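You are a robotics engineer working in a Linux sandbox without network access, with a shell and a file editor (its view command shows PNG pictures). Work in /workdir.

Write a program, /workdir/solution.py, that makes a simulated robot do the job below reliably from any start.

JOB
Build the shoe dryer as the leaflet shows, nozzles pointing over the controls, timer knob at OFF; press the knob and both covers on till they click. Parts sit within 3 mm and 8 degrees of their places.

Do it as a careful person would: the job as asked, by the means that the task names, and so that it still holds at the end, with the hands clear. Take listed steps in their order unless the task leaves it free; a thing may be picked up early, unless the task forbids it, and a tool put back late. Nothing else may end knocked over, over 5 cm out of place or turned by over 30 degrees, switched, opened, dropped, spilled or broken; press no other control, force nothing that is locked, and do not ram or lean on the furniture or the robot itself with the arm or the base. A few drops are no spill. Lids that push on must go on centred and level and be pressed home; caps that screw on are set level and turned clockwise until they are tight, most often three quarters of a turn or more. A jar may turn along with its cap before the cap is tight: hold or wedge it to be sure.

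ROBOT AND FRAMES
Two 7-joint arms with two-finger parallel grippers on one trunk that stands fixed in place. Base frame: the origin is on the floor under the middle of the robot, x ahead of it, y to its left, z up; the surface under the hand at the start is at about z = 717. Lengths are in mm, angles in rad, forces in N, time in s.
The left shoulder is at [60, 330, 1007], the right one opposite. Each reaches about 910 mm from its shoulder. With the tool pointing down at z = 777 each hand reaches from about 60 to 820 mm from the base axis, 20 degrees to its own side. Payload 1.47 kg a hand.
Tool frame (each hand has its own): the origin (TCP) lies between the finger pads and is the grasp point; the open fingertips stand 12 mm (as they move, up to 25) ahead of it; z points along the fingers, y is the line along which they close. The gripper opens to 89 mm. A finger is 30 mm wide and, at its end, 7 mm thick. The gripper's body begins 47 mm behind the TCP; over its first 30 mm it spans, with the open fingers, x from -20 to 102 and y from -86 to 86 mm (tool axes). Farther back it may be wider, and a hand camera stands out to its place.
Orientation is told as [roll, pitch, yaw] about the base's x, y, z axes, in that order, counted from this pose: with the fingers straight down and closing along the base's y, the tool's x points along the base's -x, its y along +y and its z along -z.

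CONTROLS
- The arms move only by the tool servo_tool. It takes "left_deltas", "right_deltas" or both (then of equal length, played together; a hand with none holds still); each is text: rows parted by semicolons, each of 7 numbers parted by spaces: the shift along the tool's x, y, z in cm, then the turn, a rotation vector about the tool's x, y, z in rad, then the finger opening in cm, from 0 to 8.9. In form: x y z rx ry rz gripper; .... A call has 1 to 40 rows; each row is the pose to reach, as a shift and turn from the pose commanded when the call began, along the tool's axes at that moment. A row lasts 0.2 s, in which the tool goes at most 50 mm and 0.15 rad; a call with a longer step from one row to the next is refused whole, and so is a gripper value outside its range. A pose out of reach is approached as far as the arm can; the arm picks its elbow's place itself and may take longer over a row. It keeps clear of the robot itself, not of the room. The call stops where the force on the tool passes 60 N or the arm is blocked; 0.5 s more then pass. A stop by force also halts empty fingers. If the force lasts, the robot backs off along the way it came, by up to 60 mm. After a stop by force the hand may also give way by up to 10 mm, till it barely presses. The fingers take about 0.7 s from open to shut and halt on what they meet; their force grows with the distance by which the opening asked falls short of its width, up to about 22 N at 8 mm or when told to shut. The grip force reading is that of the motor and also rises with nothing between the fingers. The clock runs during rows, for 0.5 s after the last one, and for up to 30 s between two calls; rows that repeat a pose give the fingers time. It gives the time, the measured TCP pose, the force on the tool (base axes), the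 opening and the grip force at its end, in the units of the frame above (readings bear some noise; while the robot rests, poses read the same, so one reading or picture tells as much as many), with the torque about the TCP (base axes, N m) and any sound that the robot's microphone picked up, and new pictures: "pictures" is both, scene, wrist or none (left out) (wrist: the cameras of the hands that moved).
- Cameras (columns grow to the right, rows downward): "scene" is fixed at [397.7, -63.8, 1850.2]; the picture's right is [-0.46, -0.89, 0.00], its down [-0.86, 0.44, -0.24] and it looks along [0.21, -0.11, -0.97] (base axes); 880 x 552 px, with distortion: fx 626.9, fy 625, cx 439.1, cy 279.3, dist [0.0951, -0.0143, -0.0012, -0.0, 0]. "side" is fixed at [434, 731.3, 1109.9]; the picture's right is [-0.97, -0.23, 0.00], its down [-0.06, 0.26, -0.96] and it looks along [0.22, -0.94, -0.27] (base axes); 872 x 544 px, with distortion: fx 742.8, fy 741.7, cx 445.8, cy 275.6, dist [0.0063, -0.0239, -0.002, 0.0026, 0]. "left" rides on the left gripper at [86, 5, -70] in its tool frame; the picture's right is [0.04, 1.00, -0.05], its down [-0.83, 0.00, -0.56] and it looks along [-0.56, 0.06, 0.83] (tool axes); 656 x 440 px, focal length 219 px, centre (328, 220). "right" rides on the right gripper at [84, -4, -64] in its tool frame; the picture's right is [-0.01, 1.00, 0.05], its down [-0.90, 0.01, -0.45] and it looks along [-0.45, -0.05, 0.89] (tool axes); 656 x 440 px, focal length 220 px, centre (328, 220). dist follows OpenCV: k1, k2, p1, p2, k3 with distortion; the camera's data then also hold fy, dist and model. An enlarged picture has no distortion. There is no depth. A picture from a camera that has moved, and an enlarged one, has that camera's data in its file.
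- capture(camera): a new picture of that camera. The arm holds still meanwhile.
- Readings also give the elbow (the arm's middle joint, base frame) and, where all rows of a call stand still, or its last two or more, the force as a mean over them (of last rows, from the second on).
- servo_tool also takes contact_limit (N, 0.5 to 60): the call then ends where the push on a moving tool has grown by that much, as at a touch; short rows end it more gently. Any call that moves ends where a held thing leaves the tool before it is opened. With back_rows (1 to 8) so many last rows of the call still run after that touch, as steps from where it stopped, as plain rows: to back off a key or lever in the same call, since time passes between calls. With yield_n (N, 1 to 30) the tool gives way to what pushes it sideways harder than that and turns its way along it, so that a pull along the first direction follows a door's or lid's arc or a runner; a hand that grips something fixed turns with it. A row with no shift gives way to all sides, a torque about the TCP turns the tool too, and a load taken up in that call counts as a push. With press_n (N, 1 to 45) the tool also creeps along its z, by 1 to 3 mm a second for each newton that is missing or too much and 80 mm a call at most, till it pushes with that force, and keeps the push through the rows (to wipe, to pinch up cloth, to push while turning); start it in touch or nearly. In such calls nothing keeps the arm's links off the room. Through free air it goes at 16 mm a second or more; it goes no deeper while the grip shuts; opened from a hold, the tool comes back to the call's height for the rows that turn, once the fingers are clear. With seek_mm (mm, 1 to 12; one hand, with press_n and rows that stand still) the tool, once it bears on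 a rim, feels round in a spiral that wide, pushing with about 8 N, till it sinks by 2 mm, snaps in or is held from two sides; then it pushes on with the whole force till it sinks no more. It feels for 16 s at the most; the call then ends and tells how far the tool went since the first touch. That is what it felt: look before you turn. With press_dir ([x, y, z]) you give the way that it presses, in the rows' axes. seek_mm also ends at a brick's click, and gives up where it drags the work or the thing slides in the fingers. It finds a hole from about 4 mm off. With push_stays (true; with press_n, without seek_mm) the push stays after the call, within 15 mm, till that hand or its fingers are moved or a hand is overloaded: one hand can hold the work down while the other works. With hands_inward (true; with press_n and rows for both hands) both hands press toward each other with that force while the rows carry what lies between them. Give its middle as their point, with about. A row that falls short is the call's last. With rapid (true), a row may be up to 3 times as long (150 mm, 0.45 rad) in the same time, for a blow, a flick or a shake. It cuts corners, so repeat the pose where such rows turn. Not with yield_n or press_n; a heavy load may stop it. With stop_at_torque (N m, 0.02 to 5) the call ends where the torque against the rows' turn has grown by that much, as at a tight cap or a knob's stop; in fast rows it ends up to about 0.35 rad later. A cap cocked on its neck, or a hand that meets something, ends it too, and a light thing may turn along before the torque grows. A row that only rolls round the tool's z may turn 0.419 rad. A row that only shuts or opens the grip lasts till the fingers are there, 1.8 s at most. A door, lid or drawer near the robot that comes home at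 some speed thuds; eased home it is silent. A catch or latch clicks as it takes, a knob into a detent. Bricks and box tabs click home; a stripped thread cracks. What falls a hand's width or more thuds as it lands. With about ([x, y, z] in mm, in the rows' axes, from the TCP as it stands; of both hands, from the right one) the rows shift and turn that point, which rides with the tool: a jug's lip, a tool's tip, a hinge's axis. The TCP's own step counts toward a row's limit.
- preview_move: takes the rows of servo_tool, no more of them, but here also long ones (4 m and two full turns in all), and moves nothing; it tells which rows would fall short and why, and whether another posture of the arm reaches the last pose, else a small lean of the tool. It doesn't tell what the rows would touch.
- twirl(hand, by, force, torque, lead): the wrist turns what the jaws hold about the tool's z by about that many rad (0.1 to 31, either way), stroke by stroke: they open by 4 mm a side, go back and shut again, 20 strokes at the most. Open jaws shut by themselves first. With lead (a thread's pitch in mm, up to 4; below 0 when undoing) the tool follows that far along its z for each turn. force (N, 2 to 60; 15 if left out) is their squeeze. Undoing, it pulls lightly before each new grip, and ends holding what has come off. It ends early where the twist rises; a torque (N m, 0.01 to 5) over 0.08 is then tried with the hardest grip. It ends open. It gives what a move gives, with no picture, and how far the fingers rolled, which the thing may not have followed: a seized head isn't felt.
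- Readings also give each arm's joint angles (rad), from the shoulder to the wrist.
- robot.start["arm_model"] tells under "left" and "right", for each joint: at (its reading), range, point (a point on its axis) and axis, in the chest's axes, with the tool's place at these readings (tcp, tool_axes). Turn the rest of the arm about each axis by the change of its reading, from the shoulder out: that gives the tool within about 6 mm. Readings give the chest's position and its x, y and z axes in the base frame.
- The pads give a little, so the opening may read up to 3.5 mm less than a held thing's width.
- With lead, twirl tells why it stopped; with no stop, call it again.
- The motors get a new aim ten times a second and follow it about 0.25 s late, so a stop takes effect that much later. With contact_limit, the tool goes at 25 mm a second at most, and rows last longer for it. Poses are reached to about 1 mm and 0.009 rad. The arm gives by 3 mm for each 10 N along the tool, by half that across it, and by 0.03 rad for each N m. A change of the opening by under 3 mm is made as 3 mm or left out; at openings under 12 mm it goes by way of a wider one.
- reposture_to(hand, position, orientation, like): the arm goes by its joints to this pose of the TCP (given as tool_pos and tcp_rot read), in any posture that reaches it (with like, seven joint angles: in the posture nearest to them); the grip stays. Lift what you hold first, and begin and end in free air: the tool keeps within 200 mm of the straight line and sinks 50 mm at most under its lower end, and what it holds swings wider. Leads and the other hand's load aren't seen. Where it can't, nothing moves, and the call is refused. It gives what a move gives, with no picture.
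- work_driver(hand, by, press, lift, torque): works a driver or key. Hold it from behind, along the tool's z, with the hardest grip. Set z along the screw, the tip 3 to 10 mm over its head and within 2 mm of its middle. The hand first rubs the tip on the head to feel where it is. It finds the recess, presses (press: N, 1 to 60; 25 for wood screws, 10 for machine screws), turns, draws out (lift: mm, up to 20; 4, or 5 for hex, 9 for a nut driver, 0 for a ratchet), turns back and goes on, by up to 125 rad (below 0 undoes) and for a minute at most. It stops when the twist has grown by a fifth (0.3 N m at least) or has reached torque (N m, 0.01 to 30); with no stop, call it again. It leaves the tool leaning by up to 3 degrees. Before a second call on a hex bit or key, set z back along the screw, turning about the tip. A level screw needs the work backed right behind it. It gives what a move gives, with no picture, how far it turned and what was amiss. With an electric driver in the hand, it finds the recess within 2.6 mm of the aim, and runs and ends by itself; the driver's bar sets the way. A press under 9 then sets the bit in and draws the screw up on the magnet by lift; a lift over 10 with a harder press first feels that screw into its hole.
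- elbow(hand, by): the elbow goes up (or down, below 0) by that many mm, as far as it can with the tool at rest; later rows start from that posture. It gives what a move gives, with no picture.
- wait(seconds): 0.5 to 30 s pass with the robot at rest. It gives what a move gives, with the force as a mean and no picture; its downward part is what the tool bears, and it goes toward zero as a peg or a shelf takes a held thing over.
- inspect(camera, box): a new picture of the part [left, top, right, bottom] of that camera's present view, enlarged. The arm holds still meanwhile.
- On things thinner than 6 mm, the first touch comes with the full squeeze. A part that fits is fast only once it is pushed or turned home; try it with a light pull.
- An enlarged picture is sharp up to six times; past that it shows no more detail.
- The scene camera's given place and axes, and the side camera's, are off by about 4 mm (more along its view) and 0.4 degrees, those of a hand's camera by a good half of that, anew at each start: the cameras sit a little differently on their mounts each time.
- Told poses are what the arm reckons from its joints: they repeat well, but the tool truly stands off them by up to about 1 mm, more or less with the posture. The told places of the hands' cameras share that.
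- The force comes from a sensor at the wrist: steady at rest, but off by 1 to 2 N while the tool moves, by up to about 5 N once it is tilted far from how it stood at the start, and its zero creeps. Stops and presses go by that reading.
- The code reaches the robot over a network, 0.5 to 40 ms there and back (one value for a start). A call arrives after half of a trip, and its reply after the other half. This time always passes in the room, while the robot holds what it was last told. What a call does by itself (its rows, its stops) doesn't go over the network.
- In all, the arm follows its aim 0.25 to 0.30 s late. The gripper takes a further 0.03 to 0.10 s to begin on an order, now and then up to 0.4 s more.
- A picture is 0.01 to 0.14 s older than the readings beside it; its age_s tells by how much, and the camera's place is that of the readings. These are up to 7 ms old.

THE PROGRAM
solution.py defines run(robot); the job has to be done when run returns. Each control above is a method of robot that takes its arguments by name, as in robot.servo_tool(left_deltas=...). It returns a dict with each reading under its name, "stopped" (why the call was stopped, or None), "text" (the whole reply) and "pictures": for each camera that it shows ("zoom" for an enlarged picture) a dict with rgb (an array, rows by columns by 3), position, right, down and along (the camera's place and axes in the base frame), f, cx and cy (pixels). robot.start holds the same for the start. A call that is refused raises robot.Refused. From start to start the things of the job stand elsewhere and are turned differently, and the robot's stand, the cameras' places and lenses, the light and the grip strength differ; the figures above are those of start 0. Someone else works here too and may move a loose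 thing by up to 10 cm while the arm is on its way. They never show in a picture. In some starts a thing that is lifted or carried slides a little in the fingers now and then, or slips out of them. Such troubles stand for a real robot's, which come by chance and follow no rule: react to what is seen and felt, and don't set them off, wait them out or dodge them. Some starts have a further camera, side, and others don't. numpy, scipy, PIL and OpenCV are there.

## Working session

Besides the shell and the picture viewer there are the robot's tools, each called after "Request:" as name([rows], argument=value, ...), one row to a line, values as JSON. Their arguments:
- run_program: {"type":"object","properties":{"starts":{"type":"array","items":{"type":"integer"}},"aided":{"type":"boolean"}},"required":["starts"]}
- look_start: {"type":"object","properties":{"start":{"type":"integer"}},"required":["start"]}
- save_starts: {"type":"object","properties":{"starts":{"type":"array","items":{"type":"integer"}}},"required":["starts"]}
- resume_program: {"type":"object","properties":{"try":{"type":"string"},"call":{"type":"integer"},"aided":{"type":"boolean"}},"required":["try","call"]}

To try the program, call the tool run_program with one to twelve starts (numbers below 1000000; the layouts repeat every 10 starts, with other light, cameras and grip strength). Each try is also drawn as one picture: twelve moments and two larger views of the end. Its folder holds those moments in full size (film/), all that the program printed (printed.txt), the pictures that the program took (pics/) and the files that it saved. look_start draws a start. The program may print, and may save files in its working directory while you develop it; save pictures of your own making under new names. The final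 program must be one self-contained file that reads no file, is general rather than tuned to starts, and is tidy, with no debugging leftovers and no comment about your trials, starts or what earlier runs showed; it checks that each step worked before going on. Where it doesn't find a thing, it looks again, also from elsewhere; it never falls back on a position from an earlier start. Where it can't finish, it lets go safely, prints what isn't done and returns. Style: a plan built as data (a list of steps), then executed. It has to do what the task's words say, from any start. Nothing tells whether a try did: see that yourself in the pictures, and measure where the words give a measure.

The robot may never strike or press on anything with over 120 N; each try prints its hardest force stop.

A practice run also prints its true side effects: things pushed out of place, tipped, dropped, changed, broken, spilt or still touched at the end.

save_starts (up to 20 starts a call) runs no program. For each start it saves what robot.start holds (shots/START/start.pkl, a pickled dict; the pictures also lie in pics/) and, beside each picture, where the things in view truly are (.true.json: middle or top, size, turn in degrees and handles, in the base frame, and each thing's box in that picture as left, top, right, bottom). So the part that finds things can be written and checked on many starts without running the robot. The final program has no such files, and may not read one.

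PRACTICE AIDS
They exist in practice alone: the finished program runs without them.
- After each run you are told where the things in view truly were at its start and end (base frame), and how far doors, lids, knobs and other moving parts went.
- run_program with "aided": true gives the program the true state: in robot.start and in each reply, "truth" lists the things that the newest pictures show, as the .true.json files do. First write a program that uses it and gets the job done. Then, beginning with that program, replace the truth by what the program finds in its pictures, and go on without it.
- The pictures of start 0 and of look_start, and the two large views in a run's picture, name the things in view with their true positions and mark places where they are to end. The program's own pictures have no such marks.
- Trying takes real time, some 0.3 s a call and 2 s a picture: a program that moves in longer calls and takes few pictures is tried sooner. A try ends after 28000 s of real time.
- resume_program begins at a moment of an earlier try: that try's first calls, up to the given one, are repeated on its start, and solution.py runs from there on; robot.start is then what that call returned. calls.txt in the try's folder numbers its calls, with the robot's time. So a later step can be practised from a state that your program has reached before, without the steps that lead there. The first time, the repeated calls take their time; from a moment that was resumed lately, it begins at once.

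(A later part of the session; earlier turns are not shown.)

```bash
cd /workdir && sed -n 1010,1480p solution.py
```

```text
    rgb = cv2.GaussianBlur(view.rgb.astype(np.float32), (0, 0), 0.8)
    red, blue, _ = hues(rgb, np.median(rgb, (0, 1)))
    warm = largest_patch((red - blue > 0.3) & (blue < -0.1), "board")
    wood = np.hypot(red - np.median(red[warm]), blue - np.median(blue[warm])) < 0.4 * np.median((red - blue)[warm])
    whole = largest_patch(cv2.morphologyEx(wood.astype(np.uint8), cv2.MORPH_CLOSE, disc(9)), "board")
    return Slab.over(view.on_level(pixels_of(wood & whole), z))


def find_base(photo, board, shape):
    """The base is the large white patch on the board; its edges tell which way round it stands."""
    rgb = photo.blurred(0.8)
    red, blue, light = hues(rgb, np.median(rgb, (0, 1)))
    over_board = outline_mask(photo, board.corners(25, BASE_HEIGHT))
    plain = over_board & (np.hypot(red, blue) < 0.2)
    white = ndimage.binary_fill_holes(plain & (light > np.percentile(light[plain], 85) - 0.25))
    grain = photo.grain(board.pose[:3, 3])
    patch = largest_patch(cv2.morphologyEx(white.astype(np.uint8), cv2.MORPH_OPEN, disc(40 / grain)), "base")
    top = Slab.over(photo.on_level(pixels_of(patch), board.z + BASE_HEIGHT))
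    fits = [fit_shape(shape, top.pose @ spin(angle) @ pose(Y * aside), [photo], spring(30, (0.1, 0.1, 10)),
                      reaches=(9, 6, 4, 4, 3, 2)) for angle in (0, np.pi) for aside in (0, 7)]
    best = max(fits, key=lambda fit: fit.support)
    if best.support < 0.5:
        raise Trouble("the base is not in sight")
    return pose(photo.on_level(photo.project(best.pose[:3, 3]), top.z), best.pose[:3, :3])


def mosaic(robot, camera, lens, points, zoom):
    """One enlarged picture of the region round these points, put together from several."""
    wanted = outline_mask(lens, points)
    left, top, width, height = cv2.boundingRect(wanted.astype(np.uint8))
    counts = np.ceil(np.array([width, height]) / (lens.size / zoom - 8)).astype(int)
    matrix = np.diag([zoom * lens.f, zoom * lens.f, 1.0])
    matrix[:2, 2] = zoom * (lens.centre - [left, top])
    size = (int(zoom * width), int(zoom * height))
    whole, weights = np.zeros((*size[::-1], 3), np.float32), np.full(size[::-1], 1e-6, np.float32)
    columns = np.linspace(left, left + width, counts[0] + 1).astype(int)
    rows = np.linspace(top, top + height, counts[1] + 1).astype(int)
    for (x0, x1), (y0, y1) in itertools.product(zip(columns, columns[1:]), zip(rows, rows[1:])):
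        if wanted[y0:y1, x0:x1].mean() > 0.02:
            frame = np.clip([x0 - 4, y0 - 4, x1 + 4, y1 + 4], 0, np.tile(lens.size, 2))
            tile = View(robot.inspect(camera=camera, box=frame.tolist())["pictures"]["zoom"])
            own = np.array([[tile.f, 0, tile.centre[0]], [0, tile.f, tile.centre[1]], [0, 0, 1]])
            warp = matrix @ lens.told[:3, :3].T @ tile.told[:3, :3] @ inv(own)
            inward = np.minimum.outer(*(np.minimum(np.arange(n), np.arange(n)[::-1]) for n in tile.size[::-1]))
            weight = cv2.warpPerspective(inward.astype(np.float32), warp, size)
            whole += weight[..., None] * cv2.warpPerspective(tile.rgb, warp, size, flags=cv2.INTER_CUBIC)
            weights += weight
    right, down, along, position = lens.told[:3].T
    return {"rgb": whole / weights[..., None] + 0.5, "covered": weights[..., None] > 1,
            "position": position, "right": right, "down": down, "along": along,
            "f": matrix[0, 0], "cx": matrix[0, 2] + 0.5, "cy": matrix[1, 2] + 0.5}


# ======================================================================================
# Several views together: the cameras' true places, and what stands round the work
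# ======================================================================================

SCENE_ERRORS = (3, 3, 6, 0.005, 0.005, 0.005)           # standard errors of the told poses: shifts, then turns
MOUNT_ERRORS = (2, 2, 4, 0.003, 0.003, 0.003)
ARM_ERRORS = (0.35, 0.35, 0.35, 0.0006, 0.0006, 0.0006)


def locate_base(photo, shape, guess):
    """The base as one roughly known camera sees it."""
    best = Fit(guess)
    coarse, loose = photo.crop(apply(guess, shape.corners), 60, 1.0), spring(25, 2)
    for offset in sorted(itertools.product((0, 18, -18), repeat=3), key=length):
        if coarse is not None and best.support < 0.8:
            rough = fit_shape(shape, shifted(guess, offset), [coarse], loose, reaches=(12, 9, 6, 4, 2.5))
            best = max(best, fit_shape(shape, rough.pose, [photo], loose, reaches=(2.5, 1.5, 1, 0.7, 0.7)),
                       key=lambda fit: fit.support)
    return best


def calibrate(sightings, guess):
    """The base's pose, the kit's scale and each camera's correction, from (camera, photo, fit) triples."""
    marks = np.vstack([oblong(250, 110, 0), [(*at, SPIGOT_HEIGHT) for at in SPIGOTS]])
    cameras = ("scene", *HANDS)
    seen = [unit(photo.local(apply(fit.pose, marks))) for _, photo, fit in sightings]
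    errors = np.array([SCENE_ERRORS] + 2 * [MOUNT_ERRORS] + [np.multiply(ARM_ERRORS, s[0] in HANDS) for s in sightings])

    def unpack(x):
        changes = [pose(step[:3], rot(step[3:])) for step in x[5:].reshape(-1, 6) * errors]
        return shifted(guess, x[:3]) @ spin(x[3] / 100), 1 + x[4] / 100, dict(zip(cameras, changes)), changes[3:]

    def misses(x):
        base, scale, corrections, slips = unpack(x)
        found = [np.cross(apply(inv(photo.told @ corrections[camera] @ slip) @ base, scale * marks), rays).ravel()
                 / np.hypot(0.1, 0.4 * fit.doubt) for (camera, photo, fit), rays, slip in zip(sightings, seen, slips)]
        return np.r_[np.concatenate(found), x[5:]]

    solution = least_squares(misses, np.zeros(5 + errors.size), loss="soft_l1", f_scale=2.0)
    return unpack(solution.x)[:3]


def edge_points(photo, neighbours):
    """Points in space of the edges in a picture, found again in pictures from a little aside."""
    def free_image(view):
        image = view.blurred(0.8).copy()
        hand = np.zeros(view.size[::-1], np.uint8)
        for shape, T in view.screens:
            for triangle in np.clip(view.project(apply(T, shape.triangles)), -2e4, 2e4):
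                cv2.fillConvexPoly(hand, triangle.astype(np.int32), 1)
        image[cv2.dilate(hand, disc(9)) > 0] = np.nan
        return np.log(image + 12)

    grid = np.array(list(itertools.product((-2, 0, 2), repeat=2)))

    def patches(image, pixels):
        values = cv2.remap(image, (pixels[:, None] + grid).astype(np.float32), None, cv2.INTER_LINEAR,
                           borderValue=[np.nan] * 3)
        mean = values.mean(1, keepdims=True)
        return (values - 0.6 * mean - 0.3 * mean.mean(2, keepdims=True)).reshape(len(pixels), -1), values.std(1).mean(1)

    image = free_image(photo)
    dx, dy = (np.nan_to_num(250 * cv2.Sobel(image, -1, *order)).astype(np.int16) for order in ((1, 0), (0, 1)))
    pixels = pixels_of(cv2.Canny(dx, dy, 45, 90, L2gradient=True))
    pixels = pixels[thin_out(pixels, 2)][:30000]
    if not len(pixels):
        return np.zeros((0, 3))
    own, contrast = patches(image, pixels)
    rays = photo.rays(pixels)
    rays /= (rays @ photo.pose[:3, 2])[:, None]
    nearness = np.linspace(1 / 3000, 1 / 130, 130)
    costs = np.empty((len(nearness), len(neighbours), len(pixels)), np.float32)
    for k, view in enumerate(neighbours):
        image = free_image(view)
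        for n, near in enumerate(nearness):
            costs[n, k] = np.abs(patches(image, view.project(photo.eye + rays / near))[0] - own).mean(1)
    count = np.isfinite(costs).sum(1)
    costs = np.where(count >= 2, np.nansum(costs, 1) / np.maximum(count, 1), 9.0)
    best = costs.argmin(0)
    rival = np.where(np.abs(np.arange(len(nearness))[:, None] - best) > 3, costs, 9.0).min(0)
    sure = (costs.min(0) < 0.45 * contrast) & (rival > 1.6 * costs.min(0) + 0.004)
    return photo.eye + rays[sure] / nearness[best[sure], None]


def clusters_of(points, reach=14.0, least=25):
    """The larger groups of points that lie close together."""
    pairs = cKDTree(points).query_pairs(reach, output_type="ndarray")
    links = sparse.coo_matrix((np.ones(len(pairs)), pairs.T), shape=(len(points),) * 2)
    labels = sparse.csgraph.connected_components(links, directed=False)[1]
    return [points[labels == label] for label in np.flatnonzero(np.bincount(labels) >= least)]


def sheet_among(points):
    """Those of the points that lie on the best plane through them."""
    a, b, c = np.random.default_rng(0).choice(points, (3, 200))
    normals = unit(np.cross(b - a, c - a))
    on_plane = (np.abs(points @ normals.T - np.sum(a * normals, 1)) < 7) & (length(normals) > 0.5)
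    return points[on_plane[:, on_plane.sum(0).argmax()]]


# ======================================================================================
# Finding parts in a picture
# ======================================================================================

EDGE_DIRECTIONS = 8
CELL = 1.5      # grid of the search


class Palette:
    """Tells the kit's colours apart for one camera, judged by the white base and the wooden board."""

    def __init__(self, photos, deck, board):
        def usual(points):
            pixels = [(photo, photo.project(points[photo.open_to(points)]).astype(int)) for photo in photos]
            return np.median(np.vstack([photo.rgb[at[:, 1], at[:, 0]] for photo, at in pixels]), 0)

        spread = np.array(list(itertools.product(np.linspace(-0.9, 0.9, 40), np.linspace(-0.9, 0.9, 20), [0])))
        bare = apply(board.pose, spread * [*board.half, 0])
        self.white = usual(apply(deck.pose, spread * [*deck.half, 0]))
        self.wood = hues(usual(bare[deck.beyond(bare).max(1) > 25]), self.white)

    def masks(self, rgb):
        red, blue, light = hues(rgb, self.white)
        warmth = (red - blue) / (self.wood[0] - self.wood[1])
        masks = {"red": red > self.wood[0] + 0.2, "blue": blue - red > 0.5, "green": (red < -0.1) & (blue < -0.06)}
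        dull = ~np.any(list(masks.values()), 0)
        plain = dull & (warmth < 0.5)
        return masks | {"wood": (warmth > 0.5) & (red < self.wood[0] + 0.3), "grey": plain, "white": plain & (light > -0.25),
                        "black": dull & (light < self.wood[2] - np.where(plain, 0.2, 0.5))}


def from_above(photo, region, grain):
    """The picture as the same camera would take it looking straight down on this level region."""
    flat = copy.copy(photo)
    flat.pose = pose(photo.eye, region.pose[:3, :3] * [1, -1, -1])
    flat.f = (photo.eye[2] - region.z) / grain
    flat.size = 2 * np.ceil(region.half / grain).astype(int)
    flat.centre = flat.size / 2 - flat.local(region.pose[:3, 3])[:2] / grain
    before, after = (np.array([[v.f, 0, v.centre[0]], [0, v.f, v.centre[1]], [0, 0, 1]]) for v in (photo, flat))
    warp = after @ flat.pose[:3, :3].T @ photo.pose[:3, :3] @ inv(before)
    flat.rgb = cv2.warpPerspective(photo.rgb, warp, tuple(flat.size), borderMode=cv2.BORDER_REPLICATE)
    flat._blurred = {}
    return flat


def silhouette(view, shape, T):
    mask = np.zeros(view.size[::-1], np.uint8)
    triangles = apply(T, shape.triangles)
    for triangle in np.clip(view.project(triangles[(view.local(triangles)[..., 2] > 1).any(1)]), -2e4, 2e4):
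        cv2.fillConvexPoly(mask, triangle.round().astype(np.int32), 1)
    return mask.astype(bool)


def credit(bench, kind, fit, photo):
    """How far a find is to be believed: by its edges, its colour, how much of it shows, and earlier looks."""
    points = apply(fit.pose, kind.shape.skin[::2])
    showing = photo.open_to(points, bench.bodies())
    if kind.colour in ("grey", "black"):
        backdrops = [thing.body for thing in bench.known() if thing.kind.colour in ("grey", "black")]
        showing &= photo.open_to(2 * points - photo.eye, backdrops)
    if not showing.any():
        return 0.0
    at = photo.project(points[showing]).round().astype(int)
    coloured = photo.palette.masks(photo.blurred(0.8)[at[:, 1], at[:, 0]])[kind.colour].mean()
    refuted = sum(kind is other and length(points.mean(0) - place) < 20 for other, place in bench.phantoms)
    edges = fit.support - 0.5 * max(fit.support - fit.weakest - 0.12, 0)
    return (edges * min(1, coloured + 0.3) * min(1, showing.mean() + (0.35 if kind.grips else 0.7))
            - 0.08 * refuted - 0.05 * (not kind.lies_as_usual(fit.pose)))


def overlap(body, other):
    """The share of one body's skin that lies on or in the other."""
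    (shape, T), (other_shape, other_T) = body, other
    into = inv(other_T) @ T
    if length(apply(into, shape.middle) - other_shape.middle) > shape.radius + other_shape.radius:
        return 0.0
    depth, distance, normals = other_shape.probe(apply(into, shape.skin[::3]))
    alike = np.sum(shape.skin_normals[::3] @ into[:3, :3].T * normals, 1) > 0.5
    return np.mean((depth > 1.5) | (alike & (distance < 4)))


class Search:
    """Tries a kind's outlines all over a region of one picture."""

    def __init__(self, bench, photo, region):
        self.bench, self.region = bench, region
        fine = from_above(photo, region, CELL / 2)
        self.view = from_above(photo, region, CELL)
        self.view.centre, self.view.size = fine.centre / 2, fine.size // 2
        image = fine.blurred(0.8)
        masks = photo.palette.masks(image)
        hidden = ~photo.shows(photo.project(fine.on_level(np.indices(fine.size).T, region.z)))
        hidden |= ~fine.rgb.any(2)
        for screen in photo.screens + bench.screens:
            hidden |= silhouette(fine, *screen)
        for thing in bench.known():
            hidden |= silhouette(fine, *thing.body) & masks[thing.kind.colour]
        hidden = cv2.dilate(hidden.astype(np.uint8), disc(5)).astype(bool)
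        tones = np.log(image + 18) @ OPPONENT.T
        dx, dy = (cv2.Sobel(tones, -1, *order, scale=0.2) for order in ((1, 0), (0, 1)))
        angles = np.arange(EDGE_DIRECTIONS) * np.pi / EDGE_DIRECTIONS
        rises = [length(dy * np.float32(np.cos(a)) - dx * np.float32(np.sin(a))) for a in angles]
        self.edges = []
        for k, rise in enumerate(rises):
            strength = np.maximum(rise - 1.5 * rises[k - EDGE_DIRECTIONS // 2], 0) * ~hidden
            clearness = cv2.GaussianBlur(cv2.dilate(strength ** 2 / (strength ** 2 + 0.05 ** 2), disc(5)), (0, 0), 1)
            self.edges.append(clearness[::2, ::2])
        self.edges, self.hidden = np.array(self.edges), hidden[::2, ::2]
        self.masks = {colour: (mask & ~hidden)[::2, ::2].astype(np.float32) for colour, mask in masks.items()}

    def evidence(self, kind):
        """Maps of the edges in each direction and of the kind's colour; and one of where both are."""
        coloured = self.masks[kind.colour]
        layers = np.maximum([*(self.edges - 0.4 * self.edges.mean(0)), coloured], 0.45 * self.hidden).astype(np.float32)
        return np.pad(layers, ((0, 0), (0, 80), (0, 80))), self.edges.max(0) * cv2.dilate(coloured, disc(3))

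    def guesses(self, kind, rests):
        """Poses at which the kind may lie, the likeliest first."""
        shape, view, span = kind.shape, self.view, int(1.6 * kind.shape.radius / CELL)
        layers, lively = self.evidence(kind)
        cells = pixels_of(cv2.blur(lively, (span, span)) > min(0.05, 1.7 / span))
        spots = view.on_level(cells, self.region.z)
        found = []
        for rest in rests:
            height = apply(rest, shape.corners)[:, 2].max()
            patch = np.clip(7 * (view.eye[2] - self.region.z) / height, 25, 160)
            patches = np.unique(np.floor(spots[:, :2] / patch), axis=0, return_inverse=True)[1].ravel()
            for number in np.unique(patches):
                here, middle = cells[patches == number], spots[patches == number].mean(0)
                for yaw in self.yaws(kind, rest):
                    T = pose(middle) @ spin(yaw) @ rest
                    scores = self.scores(layers, shape, T, here - view.project(middle))
                    for _ in range(2):
                        best = scores.argmax()
                        found.append((scores[best], shifted(T, view.on_level(here[best], self.region.z) - middle)))
                        scores = scores * (length(here - here[best]) > 25 / CELL)
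        guesses, nearby = [], pixels_of(disc(9)) - 4
        for score, T in sorted(found, key=lambda item: -item[0])[:300]:
            T = self.bench.laid(shape, T, view.eye)
            rivals = [other for other in guesses if length(apply(other, shape.middle) - apply(T, shape.middle)) < 18]
            if score > 0.3 and len(rivals) < 3 and all(gap(T, other)[1] > 0.4 for other in rivals):
                guesses.append(T)
                middle = apply(T, shape.middle)
                best = nearby[self.scores(layers, shape, T, nearby).argmax()]
                yield shifted(T, view.on_level(view.project(middle) + best, middle[2]) - middle)

    def tumbles(self, kind):
        """Poses, any way up, in which the kind may lean on something where most is unexplained; the likeliest first."""
        shape, view, bench, found = kind.shape, self.view, self.bench, []
        layers, lively = self.evidence(kind)
        lively = cv2.GaussianBlur(lively, (0, 0), 0.4 * shape.radius / CELL, borderType=cv2.BORDER_CONSTANT)
        nearby = pixels_of(disc(1.1 * shape.radius / CELL))
        nearby -= nearby.max(0) // 2
        rolls = np.arange(0, 2 * np.pi, max(5 / shape.radius, 0.1))
        for _ in range(2):
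            if lively.max() < 2.5 / shape.radius:
                break
            peak = pixels_of(lively == lively.max())[0]
            cv2.circle(lively, peak.astype(int), int(shape.radius / CELL), 0, -1)
            floor = bench.deck.z if bench.deck.beyond(view.on_level(peak, bench.deck.z)).max() < 0 else bench.board.z
            toward = -view.rays(peak)
            for side in kind.sides():
                turns = rot(np.outer(rolls, toward)) @ rot(swing(side, toward))
                heights = floor + 3 - ((shape.corners - shape.middle) @ turns[:, 2].T).min(0)
                poses = [pose(view.on_level(peak, z) - R @ shape.middle, R) for R, z in zip(turns, heights)]
                outline = self.outline(shape, poses[0])
                for T, z in zip(poses, heights):
                    scores = self.scores(layers, shape, T, nearby, outline)
                    found.append((scores.max(), T, peak + nearby[scores.argmax()], z))
        guesses = []
        for score, T, pixel, z in sorted(found, key=lambda item: -item[0])[:300]:
            T = shifted(T, view.on_level(pixel, z) - apply(T, shape.middle))
            if score > 0.3 and all(np.dot(gap(T, other), (0.02, 1)) > 0.45 for other in guesses):
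                guesses.append(T)
                yield T

    def yaws(self, kind, rest):
        upright = abs(rest[2, 2]) > 0.99
        period = 2 * np.pi / (kind.turns if upright or "tube" in kind.name else 1)
        if not kind.grips:
            return heading(self.bench.board.pose[:, 0]) + np.array([0, np.pi / 2])
        reach = length(apply(rest, kind.shape.corners)[:, :2]).max()
        return np.linspace(0, period, int(np.ceil(period / max(6 / reach, 0.15) - 0.3)), endpoint=False)

    def outline(self, shape, T):
        index, trust = shape.lines_seen(apply(inv(T), self.view.eye))
        return index[np.searchsorted(np.cumsum(trust), np.linspace(0, 0.999, 70) * trust.sum())]

    def scores(self, layers, shape, T, shifts, outline=None):
        index = self.outline(shape, T) if outline is None else outline
        points = apply(T, np.vstack([shape.points[index], shape.skin[:30]]))
        pixels = self.view.project(points)
        along = self.view.project(points[:70] + shape.tangents[index] @ T[:3, :3].T) - pixels[:70]
        layer = np.r_[np.round(heading(along.T) * EDGE_DIRECTIONS / np.pi) % EDGE_DIRECTIONS, [EDGE_DIRECTIONS] * 30]
        steps = np.array([1, layers.shape[2]])
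        offsets = np.round(pixels + shifts[0]) @ steps + layer * layers[0].size
        values = layers.take(offsets.astype(int)[:, None] + (np.round(shifts - shifts[0]) @ steps).astype(int), mode="clip")
        return values[:70].mean(0) * np.minimum(values[70:].mean(0) + 0.2, 1)


def rest_spring(shift=8.0, lift=4.0, tilt=10.0, yaw=20.0):
    return spring((shift, shift, lift), (tilt, tilt, yaw))


def fit_part(kind, T, photos, others, stiffness=None, reaches=(4, 3, 2, 1.5, 1, 0.7)):
    """Fits a part in these photos; a round one is also turned till its slot or mark fits."""
    shape, stiffness = kind.shape, rest_spring() if stiffness is None else stiffness
    crops = [crop for photo in photos if (crop := photo.crop(apply(T, shape.corners), 12 + 2 * reaches[0], 0.2))]
    others = [(s, P) for s, P in others if length(apply(P, s.middle) - T[:3, 3]) < s.radius + 200]
    fit = fit_shape(shape, T, crops, stiffness, others, reaches)
    if kind.is_round and kind.turns < 24 and fit.support < 0.9:
        turns = np.arange(0, 2 * np.pi / kind.turns, min(0.2, 1.3 / kind.turns))
        supports = [marks_support(shape, fit.pose @ spin(angle), crops, others) for angle in turns]
        if max(supports) > supports[0] + 5:
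            best = fit.pose @ spin(turns[np.argmax(supports)])
            fit = max(fit, fit_shape(shape, best, crops, stiffness, others, (2, 1.5, 1, 0.7)), key=lambda f: f.support)
    return fit


def marks_support(shape, T, photos, others):
    """How much length of those lines of a round part that move as it turns lies on edges."""
    moving = np.abs(np.sum(unit(shape.points * [1, 1, 0]) * shape.tangents, 1)) > 0.2
    lines = [photo.lines_of(shape, T, others) for photo in photos]
    fit = edge_support(shape, T, photos, [(index[moving[index]], trust[moving[index]]) for index, trust in lines], 1.2)
    return fit.support * fit.seen * (fit.seen > 15)


def fit_from_around(kind, T, photos, others, stiffness, more_offsets=()):
    """Like fit_part, but also from starts a little aside, as one edge is easily taken for the next."""
    best = Fit(T, -1.0)
    for offset in sorted([*itertools.product((0, 3.5, -3.5), (0, 3.5, -3.5), [0]), *more_offsets], key=length):
        if best.support < 0.85:
            fit = fit_part(kind, shifted(T, offset), photos, others, stiffness)
            best = fit if fit.support > best.support + 0.02 else best
    return best


def fit_at_rest(bench, kind, T, photo, but=(), fitter=fit_part):
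    """One camera tells height and tilt poorly, so those of T are kept unless others fit clearly better."""
    others = bench.bodies(but)
    fit = fitter(kind, T, [photo], others, rest_spring(lift=0.2, tilt=0.3, yaw=20 if kind.grips else 1))
    if kind.grips and fit.support < 0.88:
        free = fit_part(kind, T, [photo], others)
        if free.support > fit.support + 0.05:
            sight = photo.eye - free.pose[:3, 3]
            fit, fit.pose = free, shifted(free.pose, sight * bench.sunk(kind.shape, free.pose) / sight[2])
    return fit


def fit_leaning(bench, kind, T, photo):
    """Fits a part that may lean on others."""
    fit = fit_part(kind, T, [photo], bench.bodies(), rest_spring(lift=8, tilt=20), (6, 4, 3, 2, 1.5, 1, 0.7))
    if fit.support < 0.5:
        return fit
    return fit_from_around(kind, bench.settled(kind.shape, fit.pose, photo.eye), [photo], bench.bodies(), rest_spring(lift=2))


def find_missing(bench, photo, region, things, least=0.0):
    """Looks in this region of the photo for those of the things whose place is not known."""
    search = None
    kinds = list(dict.fromkeys(thing.kind for thing in things))
    for unusual, kind in itertools.product((False, True), kinds):
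        missing = [thing for thing in things if thing.kind is kind and thing.pose is None]
        if not missing:
            continue
        search = search or Search(bench, photo, region)
        guesses = (T for T in search.guesses(kind, kind.rests[:None if unusual else len(kind.usual)])
                   if bench.has_room_for(kind, T))
        fits = [fit_at_rest(bench, kind, T, photo) for T in itertools.islice(guesses, 4 * len(missing) + 4)]
        if unusual:
            fits += [fit_at_rest(bench, kind, fit.pose, photo, fitter=fit_from_around) for fit in fits
                     if credit(bench, kind, fit, photo) > 0.4]
        credits = [credit(bench, kind, fit, photo) for fit in fits]
        if unusual and kind.grips and max(credits, default=0) < 0.75:
            leaning = [fit_leaning(bench, kind, T, photo) for T in itertools.islice(search.tumbles(kind), 12)]
            fits, credits = fits + leaning, credits + [credit(bench, kind, fit, photo) - 0.08 for fit in leaning]
        enough = max(least, 0.7 if not unusual else 0.55 if kind.grips else 0.63)
        for belief, fit in sorted(zip(credits, fits), key=lambda pair: (0.45 - pair[0]) * np.sqrt(pair[1].seen)):
            if missing and belief > enough and bench.has_room_for(kind, fit.pose):
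                thing, search = missing.pop(), None
                thing.pose, thing.doubtful = fit.pose, belief < 0.65


# ======================================================================================
# What stands where, and the ways between
# ======================================================================================

class Bench:
    """What is known of the work place."""

    def __init__(self, arms, board):
        self.arms, self.board = arms, board
        self.things, self.base = [], None
        self.screens = []                       # (shape, pose) of what hides parts but is none
        self.clutter = np.zeros((0, 3))         # points on things that are no part of the job
        self.open_ends = np.zeros(2, bool)      # whether the room was seen to go on beyond each end of the board
        self.phantoms = []                      # (kind, place) where a closer look showed nothing
        self.tried = []                         # (tool pose, cost of using it again) since the last step was done
        (long, wide), ahead = board.half, board.pose
        self.unexplored = [Slab(ahead @ pose(place), np.array(half)) for *place, half in [
            (0, 0, 170, (long + 300, wide + 60)), (0, wide + 230, 300, (long + 300, 200)),
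            (long + 170, 0, 320, (150, wide + 20)), (-long - 170, 0, 320, (150, wide + 20))]]

    @property
    def table(self):
        return self.board.z - BOARD_THICKNESS

    @property
    def deck(self):
        return Slab(self.base.pose, BASE_SIZE * self.base.kind.scale / 2)

    def laid(self, shape, T, eye):
        """From a rest on the board's plane to the true one on the same line of sight.

        That may be on the base, on the table, or tipped over the board's edge.
        """
        middle, corners = apply(T, shape.middle), apply(T, shape.corners)
        if self.deck.beyond(middle).max() < 0:
```

```bash
cd /workdir && sed -n 1480,1960p solution.py
```

```text
        if self.deck.beyond(middle).max() < 0:
            T = shifted(T, Z * (self.deck.z - self.board.z))
        elif (beyond := self.board.beyond(middle)).max() > 0:
            outward = self.board.pose[:3, beyond.argmax()]
            outward = outward * np.sign(outward @ (middle - self.board.pose[:3, 3]))
            edge = np.r_[middle[:2], self.board.z] - beyond.max() * outward
            foot = (corners[corners[:, 2] < self.board.z + 1] - edge) @ outward
            tipped = turned(T, np.cross(Z, outward) * BOARD_THICKNESS / max(foot.max(), 15), edge)
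            T = tipped if foot.min() < -1 else shifted(T, -Z * BOARD_THICKNESS)
        now = apply(T, shape.middle)
        return shifted(T, eye + (middle - eye) * (now - eye)[2] / (middle - eye)[2] - now)

    def settled(self, shape, T, eye):
        """The lowest pose on the same line of sight at which the shape hardly reaches into anything."""
        points, middle = apply(T, shape.cloud), apply(T, shape.middle)
        rises = np.arange(self.table, self.deck.z + 45, 1.5) - points[:, 2].min()
        shifts = np.outer(rises, eye - middle) / (eye - middle)[2]
        points = points + shifts[:, None]
        depths = [-self.above_floor(points)]
        for other, P in self.bodies():
            if length((apply(P, other.middle) - middle)[:2]) < shape.radius + other.radius:
                depth, distance, _ = other.probe(apply(inv(P), points))
                depths.append(depth * (distance < 8))
        return shifted(T, shifts[np.argmin(np.maximum(np.max(depths, 0), 0).sum(1) + 0.7 * rises)])

    def above_floor(self, points):
        """How far points are from the table, the board and the base's body."""
        free = np.minimum(points[..., 2] - self.table, self.board.distance(points))
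        if self.base:
            scale = self.base.kind.scale
            in_well = scale * WELL_WIDTH / 2 - length(apply(inv(self.base.pose), points)[..., :2] - np.multiply(WELL, scale))
            free = np.minimum(free, np.maximum(self.deck.distance(points), in_well))
        return free

    def sunk(self, shape, T):
        """How deep a shape at this pose reaches into the board or the table."""
        corners = apply(T, shape.corners)
        return -np.minimum(corners[:, 2] - self.table, self.board.distance(corners)).min(initial=0)

    def known(self, but=()):
        return [thing for thing in self.things if thing.pose is not None and thing not in but]

    def bodies(self, but=()):
        return [thing.body for thing in self.known(but)]

    def loose(self):
        return [thing for thing in self.things if thing.kind.grips and not thing.fitted]

    def missing(self):
        return [thing for thing in self.loose() if thing.pose is None]

    def on_base(self):
        return [thing for thing in self.known() if self.deck.beyond(thing.middle).max() < 0]

    def cloud_of(self, things):
        clouds = [apply(thing.pose, thing.kind.shape.cloud) for thing in self.known() if thing in things]
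        return cKDTree(np.vstack([np.zeros((0, 3)), *clouds]))

    def move_base(self, T):
        """The base has been pushed; what stands on it has gone along."""
        change = T @ inv(self.base.pose)
        for thing in self.on_base():
            thing.pose = change @ thing.pose

    def has_room_for(self, kind, T):
        middle = apply(T, kind.shape.middle)
        if not kind.grips and (self.board.beyond(middle).max() > -10 or any(
                length((thing.middle - middle)[:2]) < 18 for thing in self.known() if thing.kind.name != "nozzle")):
            return False
        return all(overlap((kind.shape, T), body) < 0.25 for body in self.bodies())

    def note_leaflet(self, points):
        """The largest upright sheet among these points hides what its pictures would be taken for."""
        along = apply(inv(self.board.pose), points)[:, 0]
        self.open_ends = np.array([np.sum(sign * along > self.board.half[0] + 600) > 300 for sign in (-1, 1)])
        clusters = clusters_of(self.raised(points))
        if clusters and np.ptp((sheet := sheet_among(max(clusters, key=len)))[:, 2]) > 150:
            self.screens = [(Shape([hull(sheet)], spacing=0), np.eye(4))]

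    def raised(self, points):
        height, beyond = points[:, 2] - self.table, self.board.beyond(points).max(1)
        points = points[(height > np.where(beyond > 15, 16, 40)) & (height < 500) & (beyond < 400)]
        return points[thin_out(points, 4.0)]

    def note_clutter(self, points):
        """What stands up from the table and is no known thing has to be kept clear of, down to the table."""
        points = self.raised(points)
        known = cKDTree(np.vstack([apply(T, shape.cloud) for shape, T in self.bodies()]))
        skins = []
        for cluster in clusters_of(points[known.query(points)[0] > 16], reach=20, least=40):
            solid = Shape([hull(np.vstack([cluster, cluster * [1, 1, 0] + Z * self.table]))], spacing=0)
            skins.append(solid.scatter(10.0)[0])
        self.clutter, self.unexplored = np.vstack([np.zeros((0, 3)), *skins]), []


class Room:
    """What one arm has to keep clear of."""

    def __init__(self, bench, arm, but=()):
        self.bench, self.arm = bench, arm
        points = np.vstack([np.zeros((0, 3))] + [apply(T, shape.cloud) for shape, T in bench.bodies(but)])
        other = next(a for a in bench.arms if a is not arm)
        centres, radii = other.balls(other.home[None], 30)
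        clouds = [(points[bench.above_floor(points) > 1], 0), (bench.clutter, 12), (centres[0, radii > 10], 55)]
        self.trees = [(cKDTree(cloud, balanced_tree=False), margin) for cloud, margin in clouds if len(cloud)]
        self.along = bench.board.pose[:3, 0]
        centres, radii = arm.balls(arm.home[None], 30)
        free = [(centres[0] @ self.along, radii + 30), (bench.board.corners() @ self.along, 150)]
        free += [(thing.middle @ self.along, 85) for thing in bench.known()]
        self.walls = np.array([min(np.min(at - room) for at, room in free), max(np.max(at + room) for at, room in free)])
        self.walls += bench.open_ends * [-200, 200]

    def clearance(self, centres, radii, enough=14.0):
        """The free space round each ball, up to enough; the floor is left out."""
        radii = np.broadcast_to(radii, centres.shape[:-1])
        along = centres @ self.along
        free = np.min([along - self.walls[0], self.walls[1] - along,
                       *(slab.distance(centres) for slab in self.bench.unexplored)], 0)
        for tree, margin in self.trees:
            near = length(np.clip(centres, tree.mins, tree.maxes) - centres) < radii + margin + enough
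            for group in (near & (radii <= 15), near & (radii > 15)):
                if group.any():
                    found = tree.query(centres[group], distance_upper_bound=radii[group].max() + margin + enough)[0]
                    free[group] = np.minimum(free[group], found - margin)
        return np.minimum(free - radii, enough)

    def freedom(self, poses, opening, load=None):
        """The least free space round the hand at each pose. The load is points in the tool frame."""
        centres, radii = self.arm.balls(poses, opening)
        if load is not None:
            carried = np.einsum("nij,pj->npi", poses[:, :3, :3], load) + poses[:, None, :3, 3]
            centres, radii = np.hstack([centres, carried]), np.r_[radii, np.ones(len(load))]
        return np.minimum(self.clearance(centres, radii), self.bench.above_floor(centres) - radii).min(1)

    def route(self, start, goal, opening, load=None):
        """Tool poses along a clear way; None if there is none."""
        if way := self.hop(start, goal, opening, load):
            return way
        out, into = (self.way_out(T, opening, load) for T in (start, goal))
        drawn_back = [self.arm.at_ease(heading(T[:3, 3] - self.arm.shoulder)) for T in (start, goal)]
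        for stops in ([], drawn_back[:1], drawn_back[1:], drawn_back):
            hops = [self.hop(A, B, opening, load) for A, B in itertools.pairwise([out, *stops, into])]
            if all(hops):
                return [*stroke(start, out, 10), *itertools.chain(*hops), *stroke(into, goal, 10)]
        return None

    def way_out(self, T, opening, load):
        """The roomiest pose close by that is reached on a straight way which gets no tighter."""
        shifts = np.vstack([BALL, -T[:3, 2]])[:, None] * np.arange(0, 81, 5)[:, None]
        poses = shifted(np.tile(T, (shifts[..., 0].size, 1, 1)), shifts.reshape(-1, 3))
        free = np.where(np.isfinite(self.arm.strain(poses, 1.5)), self.freedom(poses, opening, load), -99).reshape(len(shifts), -1)
        reached = np.cumprod(free > min(free[0, 0], 5) - 0.7, 1)
        return poses[np.argmax(99 * reached + free + 0.05 * shifts[..., 2] - 0.01 * length(shifts))]

    def hop(self, start, goal, opening, load):
        """Tool poses along a low, clear way that goes up, across and down; None if there is none."""
        ends = np.array([start[:3, 3], goal[:3, 3]])
        inward = unit((self.arm.shoulder - ends) * [1, 1, 0])
        spare = np.maximum(length((ends - self.arm.shoulder)[:, :2]) - 560, 0)
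        at_ends = np.minimum(self.freedom(np.array([start, goal]), opening, load), 3) - 4
        detours = sorted(itertools.product((0, 25, 50, 80, 115, 155, 200, 260), (0, 35, 80, 140, 220)),
                         key=lambda detour: detour[0] + 0.7 * detour[1])
        tight = None
        for rise, pull in detours:
            stops = [start, *(shifted(end, way * min(pull, most) + Z * max(0, ends[:, 2].min() + rise - end[2, 3]))
                              for end, way, most in zip((start, goal), inward, spare)), goal]
            for laps in (0, 1, -1):
                legs = [leg for leg in zip(stops, stops[1:], (0, 2 * np.pi * laps, 0))
                        if leg[0] is stops[1] or gap(*leg[:2])[0] > 0.01]
                poses = np.vstack([stroke(A, B, 14, 0.1, extra) for A, B, extra in legs])
                if np.isinf(self.arm.strain(poses, leeway=1.0)[2:]).any():
                    continue
                needed = np.min(at_ends + 0.25 * length(poses[:, None, :3, 3] - ends), 1)
                for part in (slice(1, None, 4), slice(None)):
                    free = self.freedom(poses[part], opening, load)
                    margin = free[free < needed[part]].min(initial=np.inf)
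                    if margin < (12 if tight else 4):
                        break
                else:
                    tight = [T for A, B, extra in legs for T in stroke(A, B, extra_yaw=extra)]
                    if margin >= 12:
                        return tight
                break
        return tight

    def viewpoints(self, target, distances, sight, opening, bonus):
        """Free tool poses from which the hand's camera sees the target, the best first.

        The sight is the line of sight in the tool frame; the bonus rates lines of sight and rotations.
        """
        arm = self.arm
        azimuth = heading(target - arm.shoulder)
        leans = [np.zeros(3)] + [-angle * rot(Z * (azimuth + aside))[:, 1]
                                 for angle in (0.3, 0.6, 0.85) for aside in (-1.6, -0.8, 0, 0.8, 1.6)]
        turns = np.array([rot(lean) @ rot(Z * yaw) @ TOOL_DOWN for lean in leans for yaw in np.arange(12) * np.pi / 6])
        away = np.repeat(distances, len(turns))
        poses = np.tile(np.eye(4), (len(away), 1, 1))
        poses[:, :3, :3] = turns = np.tile(turns, (len(distances), 1, 1))
        sights = turns @ sight
        poses[:, :3, 3] = target - away[:, None] * sights - turns @ arm.mount[:3, 3]
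        cost = arm.strain(poses) + away / 150 + 0.3 * np.abs(arm.posture(poses)["roll"]) - bonus(sights, turns)
        bodies = [(shape, inv(T)) for shape, T in self.bench.bodies() if length(apply(T, shape.middle) - target) > 20]
        for k in np.argsort(cost)[:np.isfinite(cost).sum()]:
            eye, near = target - away[k] * sights[k], target - 15 * sights[k]
            if self.freedom(poses[k:k + 1], opening)[0] >= 13 and not any(
                    shape.hides(apply(back, eye), apply(back, [near]))[0] for shape, back in bodies):
                yield poses[k]


def travel(bench, arm, goal, opening=None):
    """Takes the tool to the goal by a clear way, with the other arm at rest."""
    if goal is not arm.home:
        rest(bench, [other for other in bench.arms if other is not arm])
    cloud = arm.load and arm.load.kind.shape.cloud
    load = apply(arm.load_pose, cloud[thin_out(cloud, 6.0)]) if arm.load else None
    way = Room(bench, arm, (arm.load,)).route(arm.aim, goal, arm.opening if opening is None else opening, load)
    if stop := arm.cruise(way, opening) if way else "there is no clear way":
        raise Trouble(f"the {arm.side} hand did not get there: {stop}")


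def rest(bench, arms):
    for arm in arms:
        if gap(arm.pose, arm.home)[0] > 15:
            travel(bench, arm, arm.home, 30)


# ======================================================================================
# The leaflet's steps
# ======================================================================================

@dataclass(eq=False)
class Step:
    picture: int            # the leaflet's number; steps of one picture may be done in any order
    part: str
    place: tuple            # of the part's foot, in the base's frame
    depth: float            # how far it goes into or over what takes it
    clicks: bool = False
    thing: Thing = None     # the part that sits there

    @property
    def done(self):
        return self.thing is not None and self.thing.fitted

    def seat(self, base):
        return base.pose @ pose(np.multiply(self.place, base.kind.scale))


def leaflet_steps():
    tubes = list(zip(["long tube", "long tube", "short tube", "short tube"], SPIGOTS))
    lowest_first = [tubes[k] for k in (2, 3, 1, 0)]
    return [
        Step(2, "cedar block", (*POCKET, -POCKET_DEPTH), POCKET_DEPTH),
        Step(2, "fan wheel", (*WELL, -WELL_DEPTH), WELL_DEPTH),
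        Step(3, "air filter", (*WELL, -FILTER_PLUG), FILTER_PLUG),
        Step(4, "timer knob", (*SHAFT, 0), 10, clicks=True),
        Step(4, "cedar cover", (*POCKET, 0), 13, clicks=True),
        Step(4, "intake cover", (*WELL, 0), 12, clicks=True),
        *(Step(5, "drip cup", (*at, 0), SPIGOT_HEIGHT) for at in (SPIGOTS[k] for k in (2, 1, 3, 0))),
        *(Step(6, name, (*at, CUP_FLOOR), SPIGOT_HEIGHT - CUP_FLOOR) for name, at in lowest_first),
        *(Step(7, "nozzle", (*at, CUP_FLOOR + TUBE_LENGTH[name] - NOZZLE_PLUG), NOZZLE_PLUG) for name, at in lowest_first),
    ]


def due_steps(steps):
    """The open steps of the first picture that has any."""
    first = min(step.picture for step in steps if not step.done)
    return [step for step in steps if step.picture == first and not step.done]


# ======================================================================================
# Choosing grasps, and places at which to take a part anew
# ======================================================================================

STAND_OFF = 45.0        # the straight way to a grasp
MOST_LEAN = 1.1
MOVE_COST = 2.5


@dataclass(eq=False)
class Spot:
    """A pose of a part that is reached, and left, straight up and down."""
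    pose: np.ndarray
    depth: float = 0.0      # how far the part is in or over something else there
    cost: float = 0.0
    host: Thing = None      # what takes the part there
    step: Step = None       # the leaflet's step that puts it there
    short: float = 0.0      # how far above its seat the part is let go
    fall: np.ndarray = None     # the way that the part is to tip over once it is let go
    drag: np.ndarray = None     # the way that the part is drawn along as a rake, and not let go

    @property
    def rise(self):
        return max(self.depth + 12, 25)

    @property
    def offsets(self):
        """Places, from the spot, that the part passes through."""
        down = [Z * self.rise * share for share in (0, 0.5, 1)]
        return down if self.drag is None else down + [self.drag * k / 4 for k in (1, 2, 3, 4)] + [self.drag + down[-1]]

    @property
    def end(self):
        return shifted(self.pose, -Z * self.short)


@dataclass
class Move:
    thing: Thing
    arm: Arm
    grasp: np.ndarray       # the tool's pose in the part's frame
    width: float
    source: Spot
    target: Spot
    openings: tuple         # for taking and for letting go
    cost: float             # of all moves still to come
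    goals: list


def grasps_on(kind, grip):
    """For every pitch, the few best places of the pads on these faces: (tool pose, cost)."""
    width, centre = kind.scale * grip.width, grip.axis * Z * kind.shape.middle
    side, up = (axis for axis in (X, Y, Z) if not axis @ grip.axis)
    face = kind.scale * np.array([u * side + v * up for u in np.unique(np.linspace(*grip.across, 13))
                                  for v in np.unique(np.linspace(*grip.height, 13))])
    aside, bite = np.array(list(itertools.product(range(-14, 15, 2), (5, 6, 7, 8, 9, 10, 12, 14, 17, 21, 26)))).T
    cloud, reach = kind.shape.cloud, fingertips(width)
    wider = np.abs((cloud - centre) @ grip.axis) > width / 2 + 0.5
    for pitch in np.radians(np.arange(0, 360, 10)):
        ahead = np.sin(pitch) * side - np.cos(pitch) * up
        across = np.cross(grip.axis, ahead)
        tips = centre + np.outer(face.mean(0) @ across + aside, across) + np.outer((face @ ahead).min() + bite, ahead)

        def under_pads(points, inset):
            beside, behind = (tips @ across)[:, None] - points @ across, (tips @ ahead)[:, None] - points @ ahead
            return (np.abs(beside) < PAD_HALF_WIDTH - 2 * inset) & (behind > inset) & (behind < PAD_LENGTH - 4 * inset)

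        extent = np.array([length(np.ptp(face[held], axis=0)) if held.any() else 0 for held in under_pads(face, 1.5)])
        able = (extent > 4) & ~under_pads(cloud[wider], -1).any(1) & (tips @ ahead - (cloud @ ahead).min() < reach + 38)
        costs = 0.5 * (7 / np.maximum(extent, 1)) ** 2 + (3 / bite) ** 2 + (aside / 25) ** 2
        corners = tips[:, None] + np.outer([-PAD_HALF_WIDTH, PAD_HALF_WIDTH], across)
        heights = [apply(rest, corners)[..., 2].min(1) for rest in kind.rests if -rest[2, :3] @ ahead > np.cos(MOST_LEAN)]
        choices = [able & (bite <= 10), able & np.all(np.array(heights) > 1.9, 0)]
        choices += [able & (height > least) for height in heights for least in (1.9, 4.6, 7, POCKET_DEPTH + 2, 18)]
        for k in {np.where(choice, costs, np.inf).argmin() for choice in choices if choice.any()}:
            yield pose(tips[k] - reach * ahead, np.column_stack([across, grip.axis, ahead])), costs[k]


@functools.cache
def grasps_of(kind, skewed):
    """All grasps of a kind: (the tool's pose in its frame, width, cost, skew)."""
    found = []
    for grip in kind.grips:
        width = kind.scale * grip.width
        for T, cost in grasps_on(kind, grip):
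            if kind.is_round:
                found += [(spin(angle) @ T, width, cost, 0) for angle in np.arange(24) * np.pi / 12]
            else:
                for skew in (0, -0.2, 0.2, -0.4, 0.4) if skewed else (0,):
                    aslant = T @ turned(np.eye(4), X * skew, [0, -np.sign(skew) * width / 2, fingertips(width)])
                    found += [(aslant @ spin(flip), width, cost + 8 * abs(skew), skew) for flip in (0, np.pi)]
    return found


class Planner:
    """Finds the cheapest chain of moves that takes a thing to one of the goals, by way of stations."""

    def __init__(self, bench, thing, goals, stations=(), skewed=False, without=()):
        self.bench, self.thing = bench, thing
        self.rooms = [Room(bench, arm, (thing, *without)) for arm in bench.arms]
        self.spots, self.goals = [Spot(thing.pose, 18), *stations, *goals], len(goals)
        self.others = [other for other in bench.known((thing, *without)) if other.kind.grips]
        held = [(inv(thing.pose) @ arm.pose, arm.opening, 0, 0) for arm in bench.arms if arm.load is thing]
        self.grasps, self.widths, self.grasp_costs, self.skews = map(np.array, zip(*held, *grasps_of(thing.kind, skewed)))
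        every = np.ones(len(self.grasps), bool)
        wanted = [every if stations else np.isfinite(self.rough_costs(arm, self.spots[0], every)) for arm in bench.arms]
        self.costs = np.array([[self.rough_costs(arm, spot, which) for spot in self.spots]
                               for arm, which in zip(bench.arms, wanted)])
        self.openings = np.zeros(self.costs.shape)
        turns = thing.pose[:3, :3] @ self.grasps[:, :3, :3]
        for hand, arm in enumerate(bench.arms):
            if length(arm.pose[:3, 3] - thing.middle) < 150:
                self.costs[hand, 0] -= 0.5 * (length(rotvec(turns @ arm.pose[:3, :3].T)) < 0.12)
            if held:
                self.costs[hand, 0] = np.inf
            if arm.load is thing:
                self.costs[hand, 0, 0], self.openings[hand, 0, 0] = 0, arm.opening

    def rough_costs(self, arm, spot, wanted):
        """What each grasp costs at this spot, as far as reach and the floor tell."""
        lean = np.arccos(np.clip(-self.grasps[:, :3, 2] @ spot.pose[2, :3], -1, 1))
        flanges = apply(spot.pose, self.grasps[:, :3, 3] - arm.tool_length * self.grasps[:, :3, 2])
        numbers = np.flatnonzero(wanted & (lean < MOST_LEAN) & ((self.skews == 0) | (spot.step is None))
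                                 & (length(flanges - arm.shoulder) < arm.upper_arm + arm.forearm + arm.wrist_offset))
        poses, costs = spot.pose @ self.grasps[numbers], np.full(len(lean), np.inf)
        tips = poses[:, :3, 3] + fingertips(self.widths[numbers])[:, None] * poses[:, :3, 2]
        able = np.all([self.bench.above_floor(tips + side * PAD_HALF_WIDTH * poses[:, :3, 0]) > 1.2 for side in (1, -1)], 0)
        poses, numbers = poses[able], numbers[able]
        strains = [arm.strain(poses), arm.strain(shifted(poses, Z * spot.rise), 0.5), arm.strain(poses @ pose(-Z * STAND_OFF), 0.5)]
        costs[numbers] = np.max(strains, 0) + 0.8 * lean[numbers] ** 2 + 0.4
        for T, cost in self.bench.tried:
            alike = (length((poses - T)[:, :3, 3]) < 60) & (np.sum(poses[:, :3, :3] * T[:3, :3], (1, 2)) > 2.75)
            costs[numbers] += cost * alike
        return costs

    def check(self, hand, place, numbers):
        """Puts in the true costs of these grasps, by the room that the hand has, and the best openings."""
        room, spot = self.rooms[hand], self.spots[place]
        poses, widths = spot.pose @ self.grasps[numbers], self.widths[numbers]

        def risk(offsets, openings):
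            way = np.vstack([shifted(poses, offset) for offset in offsets])
            centres, radii = room.arm.balls(way, np.tile(openings, len(offsets)))
            things, floor = (free.reshape(len(offsets), len(poses), -1).min(0)
                             for free in (room.clearance(centres, radii), self.bench.above_floor(centres) - radii))
            tip = radii < 6
            shares = np.array([1.0 / np.maximum(floor[:, tip].min(1), 0.01), 1.0 / np.maximum(things[:, tip].min(1), 0.01),
                               3.0 / np.maximum(np.minimum(things, floor)[:, ~tip].min(1), 0.01)])
            return np.where(shares.max(0) > 1, np.inf, [0.6, 4, 3] @ shares ** 2)

        closed = risk(spot.offsets, widths)
        extras = [(16, 0), (10, 0.2), (6, 0.9)] if place < len(self.spots) - self.goals else [(9, 0), (5, 0.3)]
        sizes = np.minimum([widths + extra + 25 * np.abs(self.skews[numbers]) for extra, _ in extras], WIDE_OPEN)
        opened = np.array([cost + risk([-back * poses[:, :3, 2] for back in (0, 20, STAND_OFF)], size)
                           for size, (_, cost) in zip(sizes, extras)])
        self.costs[hand, place, numbers] += np.maximum(closed, opened.min(0)) - 0.4
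        self.openings[hand, place, numbers] = sizes[opened.argmin(0), np.arange(len(poses))]

    def is_covered(self):
        """Whether something lies on the thing or hangs over it."""
        shape, T = self.thing.body
        upper = apply(T, shape.skin[shape.skin_normals @ T[2, :3] > 0.5])
        way = np.vstack([upper + Z * up for up in np.arange(4, self.spots[0].rise, 4)])
        return np.sum(self.bench.cloud_of(self.others).query(way, distance_upper_bound=2)[0] < 2) > 8

    def spot_costs(self):
        """A seat with a loose part in the way is of no use."""
        loose, cloud = self.bench.cloud_of([other for other in self.others if not other.fitted]), self.thing.kind.shape.cloud
        ways = [apply(spot.end, cloud[::3]) + np.array(spot.offsets)[:, None] for spot in self.spots]
        return np.array([np.inf if spot.step and loose.query(way, distance_upper_bound=3)[0].min() < 3 else spot.cost
                         for spot, way in zip(self.spots, ways)])

    def first_move(self, most=4):
        if self.is_covered():
            return None
        spot_costs, first_goal = self.spot_costs(), len(self.spots) - self.goals
        for attempt in range(120):
            costs = self.costs + (self.openings == 0) * 0.01 * attempt
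            reached, layers = np.r_[0, np.full(len(self.spots) - 1, np.inf)], []
            for _ in range(most if first_goal > 1 else 1):
                taken = costs[:, :first_goal] + reached[:first_goal, None] + self.grasp_costs + MOVE_COST
                put = costs + taken.min(1)[:, None] + spot_costs[:, None]
                reached = put.min((0, 2))
                layers.append((taken, put, reached))
            totals = np.array([layer[2][first_goal:] for layer in layers])
            if np.isinf(totals.min()):
                return None
            count, goal = np.unravel_index(totals.argmin(), totals.shape)
            source, unchecked = first_goal + goal, False
            for taken, put, _ in layers[count::-1]:
                target = source
                hand, number = np.unravel_index(put[:, target].argmin(), put[:, target].shape)
                source = taken[hand, :, number].argmin()
                for place in (source, target):
                    if self.openings[hand, place, number] == 0:
                        worth = self.costs[hand, source] + self.costs[hand, target] + self.grasp_costs
                        open_ones = np.flatnonzero(np.isfinite(worth) & (self.openings[hand, place] == 0))
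                        self.check(hand, place, np.union1d(open_ones[np.argsort(worth[open_ones])[:10 + attempt]], [number]))
                        unchecked = True
            if not unchecked:
                return Move(self.thing, self.bench.arms[hand], self.grasps[number], self.widths[number],
                            self.spots[0], self.spots[target], tuple(self.openings[hand, [0, target], number]),
                            totals.min(), self.spots[first_goal:])
        return None


def goals_for(step, steps, base, kind):
    """The spots at which a part is right for this step. A fan may be let go once it is on its spindle."""
    below = [other.thing for other in steps if other.picture < step.picture and other.place[:2] == step.place[:2]]
    host = below[-1] if kind.name == "nozzle" else base
    alike = [spin(angle) for angle in np.arange(kind.turns) * 2 * np.pi / kind.turns]
    if kind.name in TUBE_LENGTH:
```

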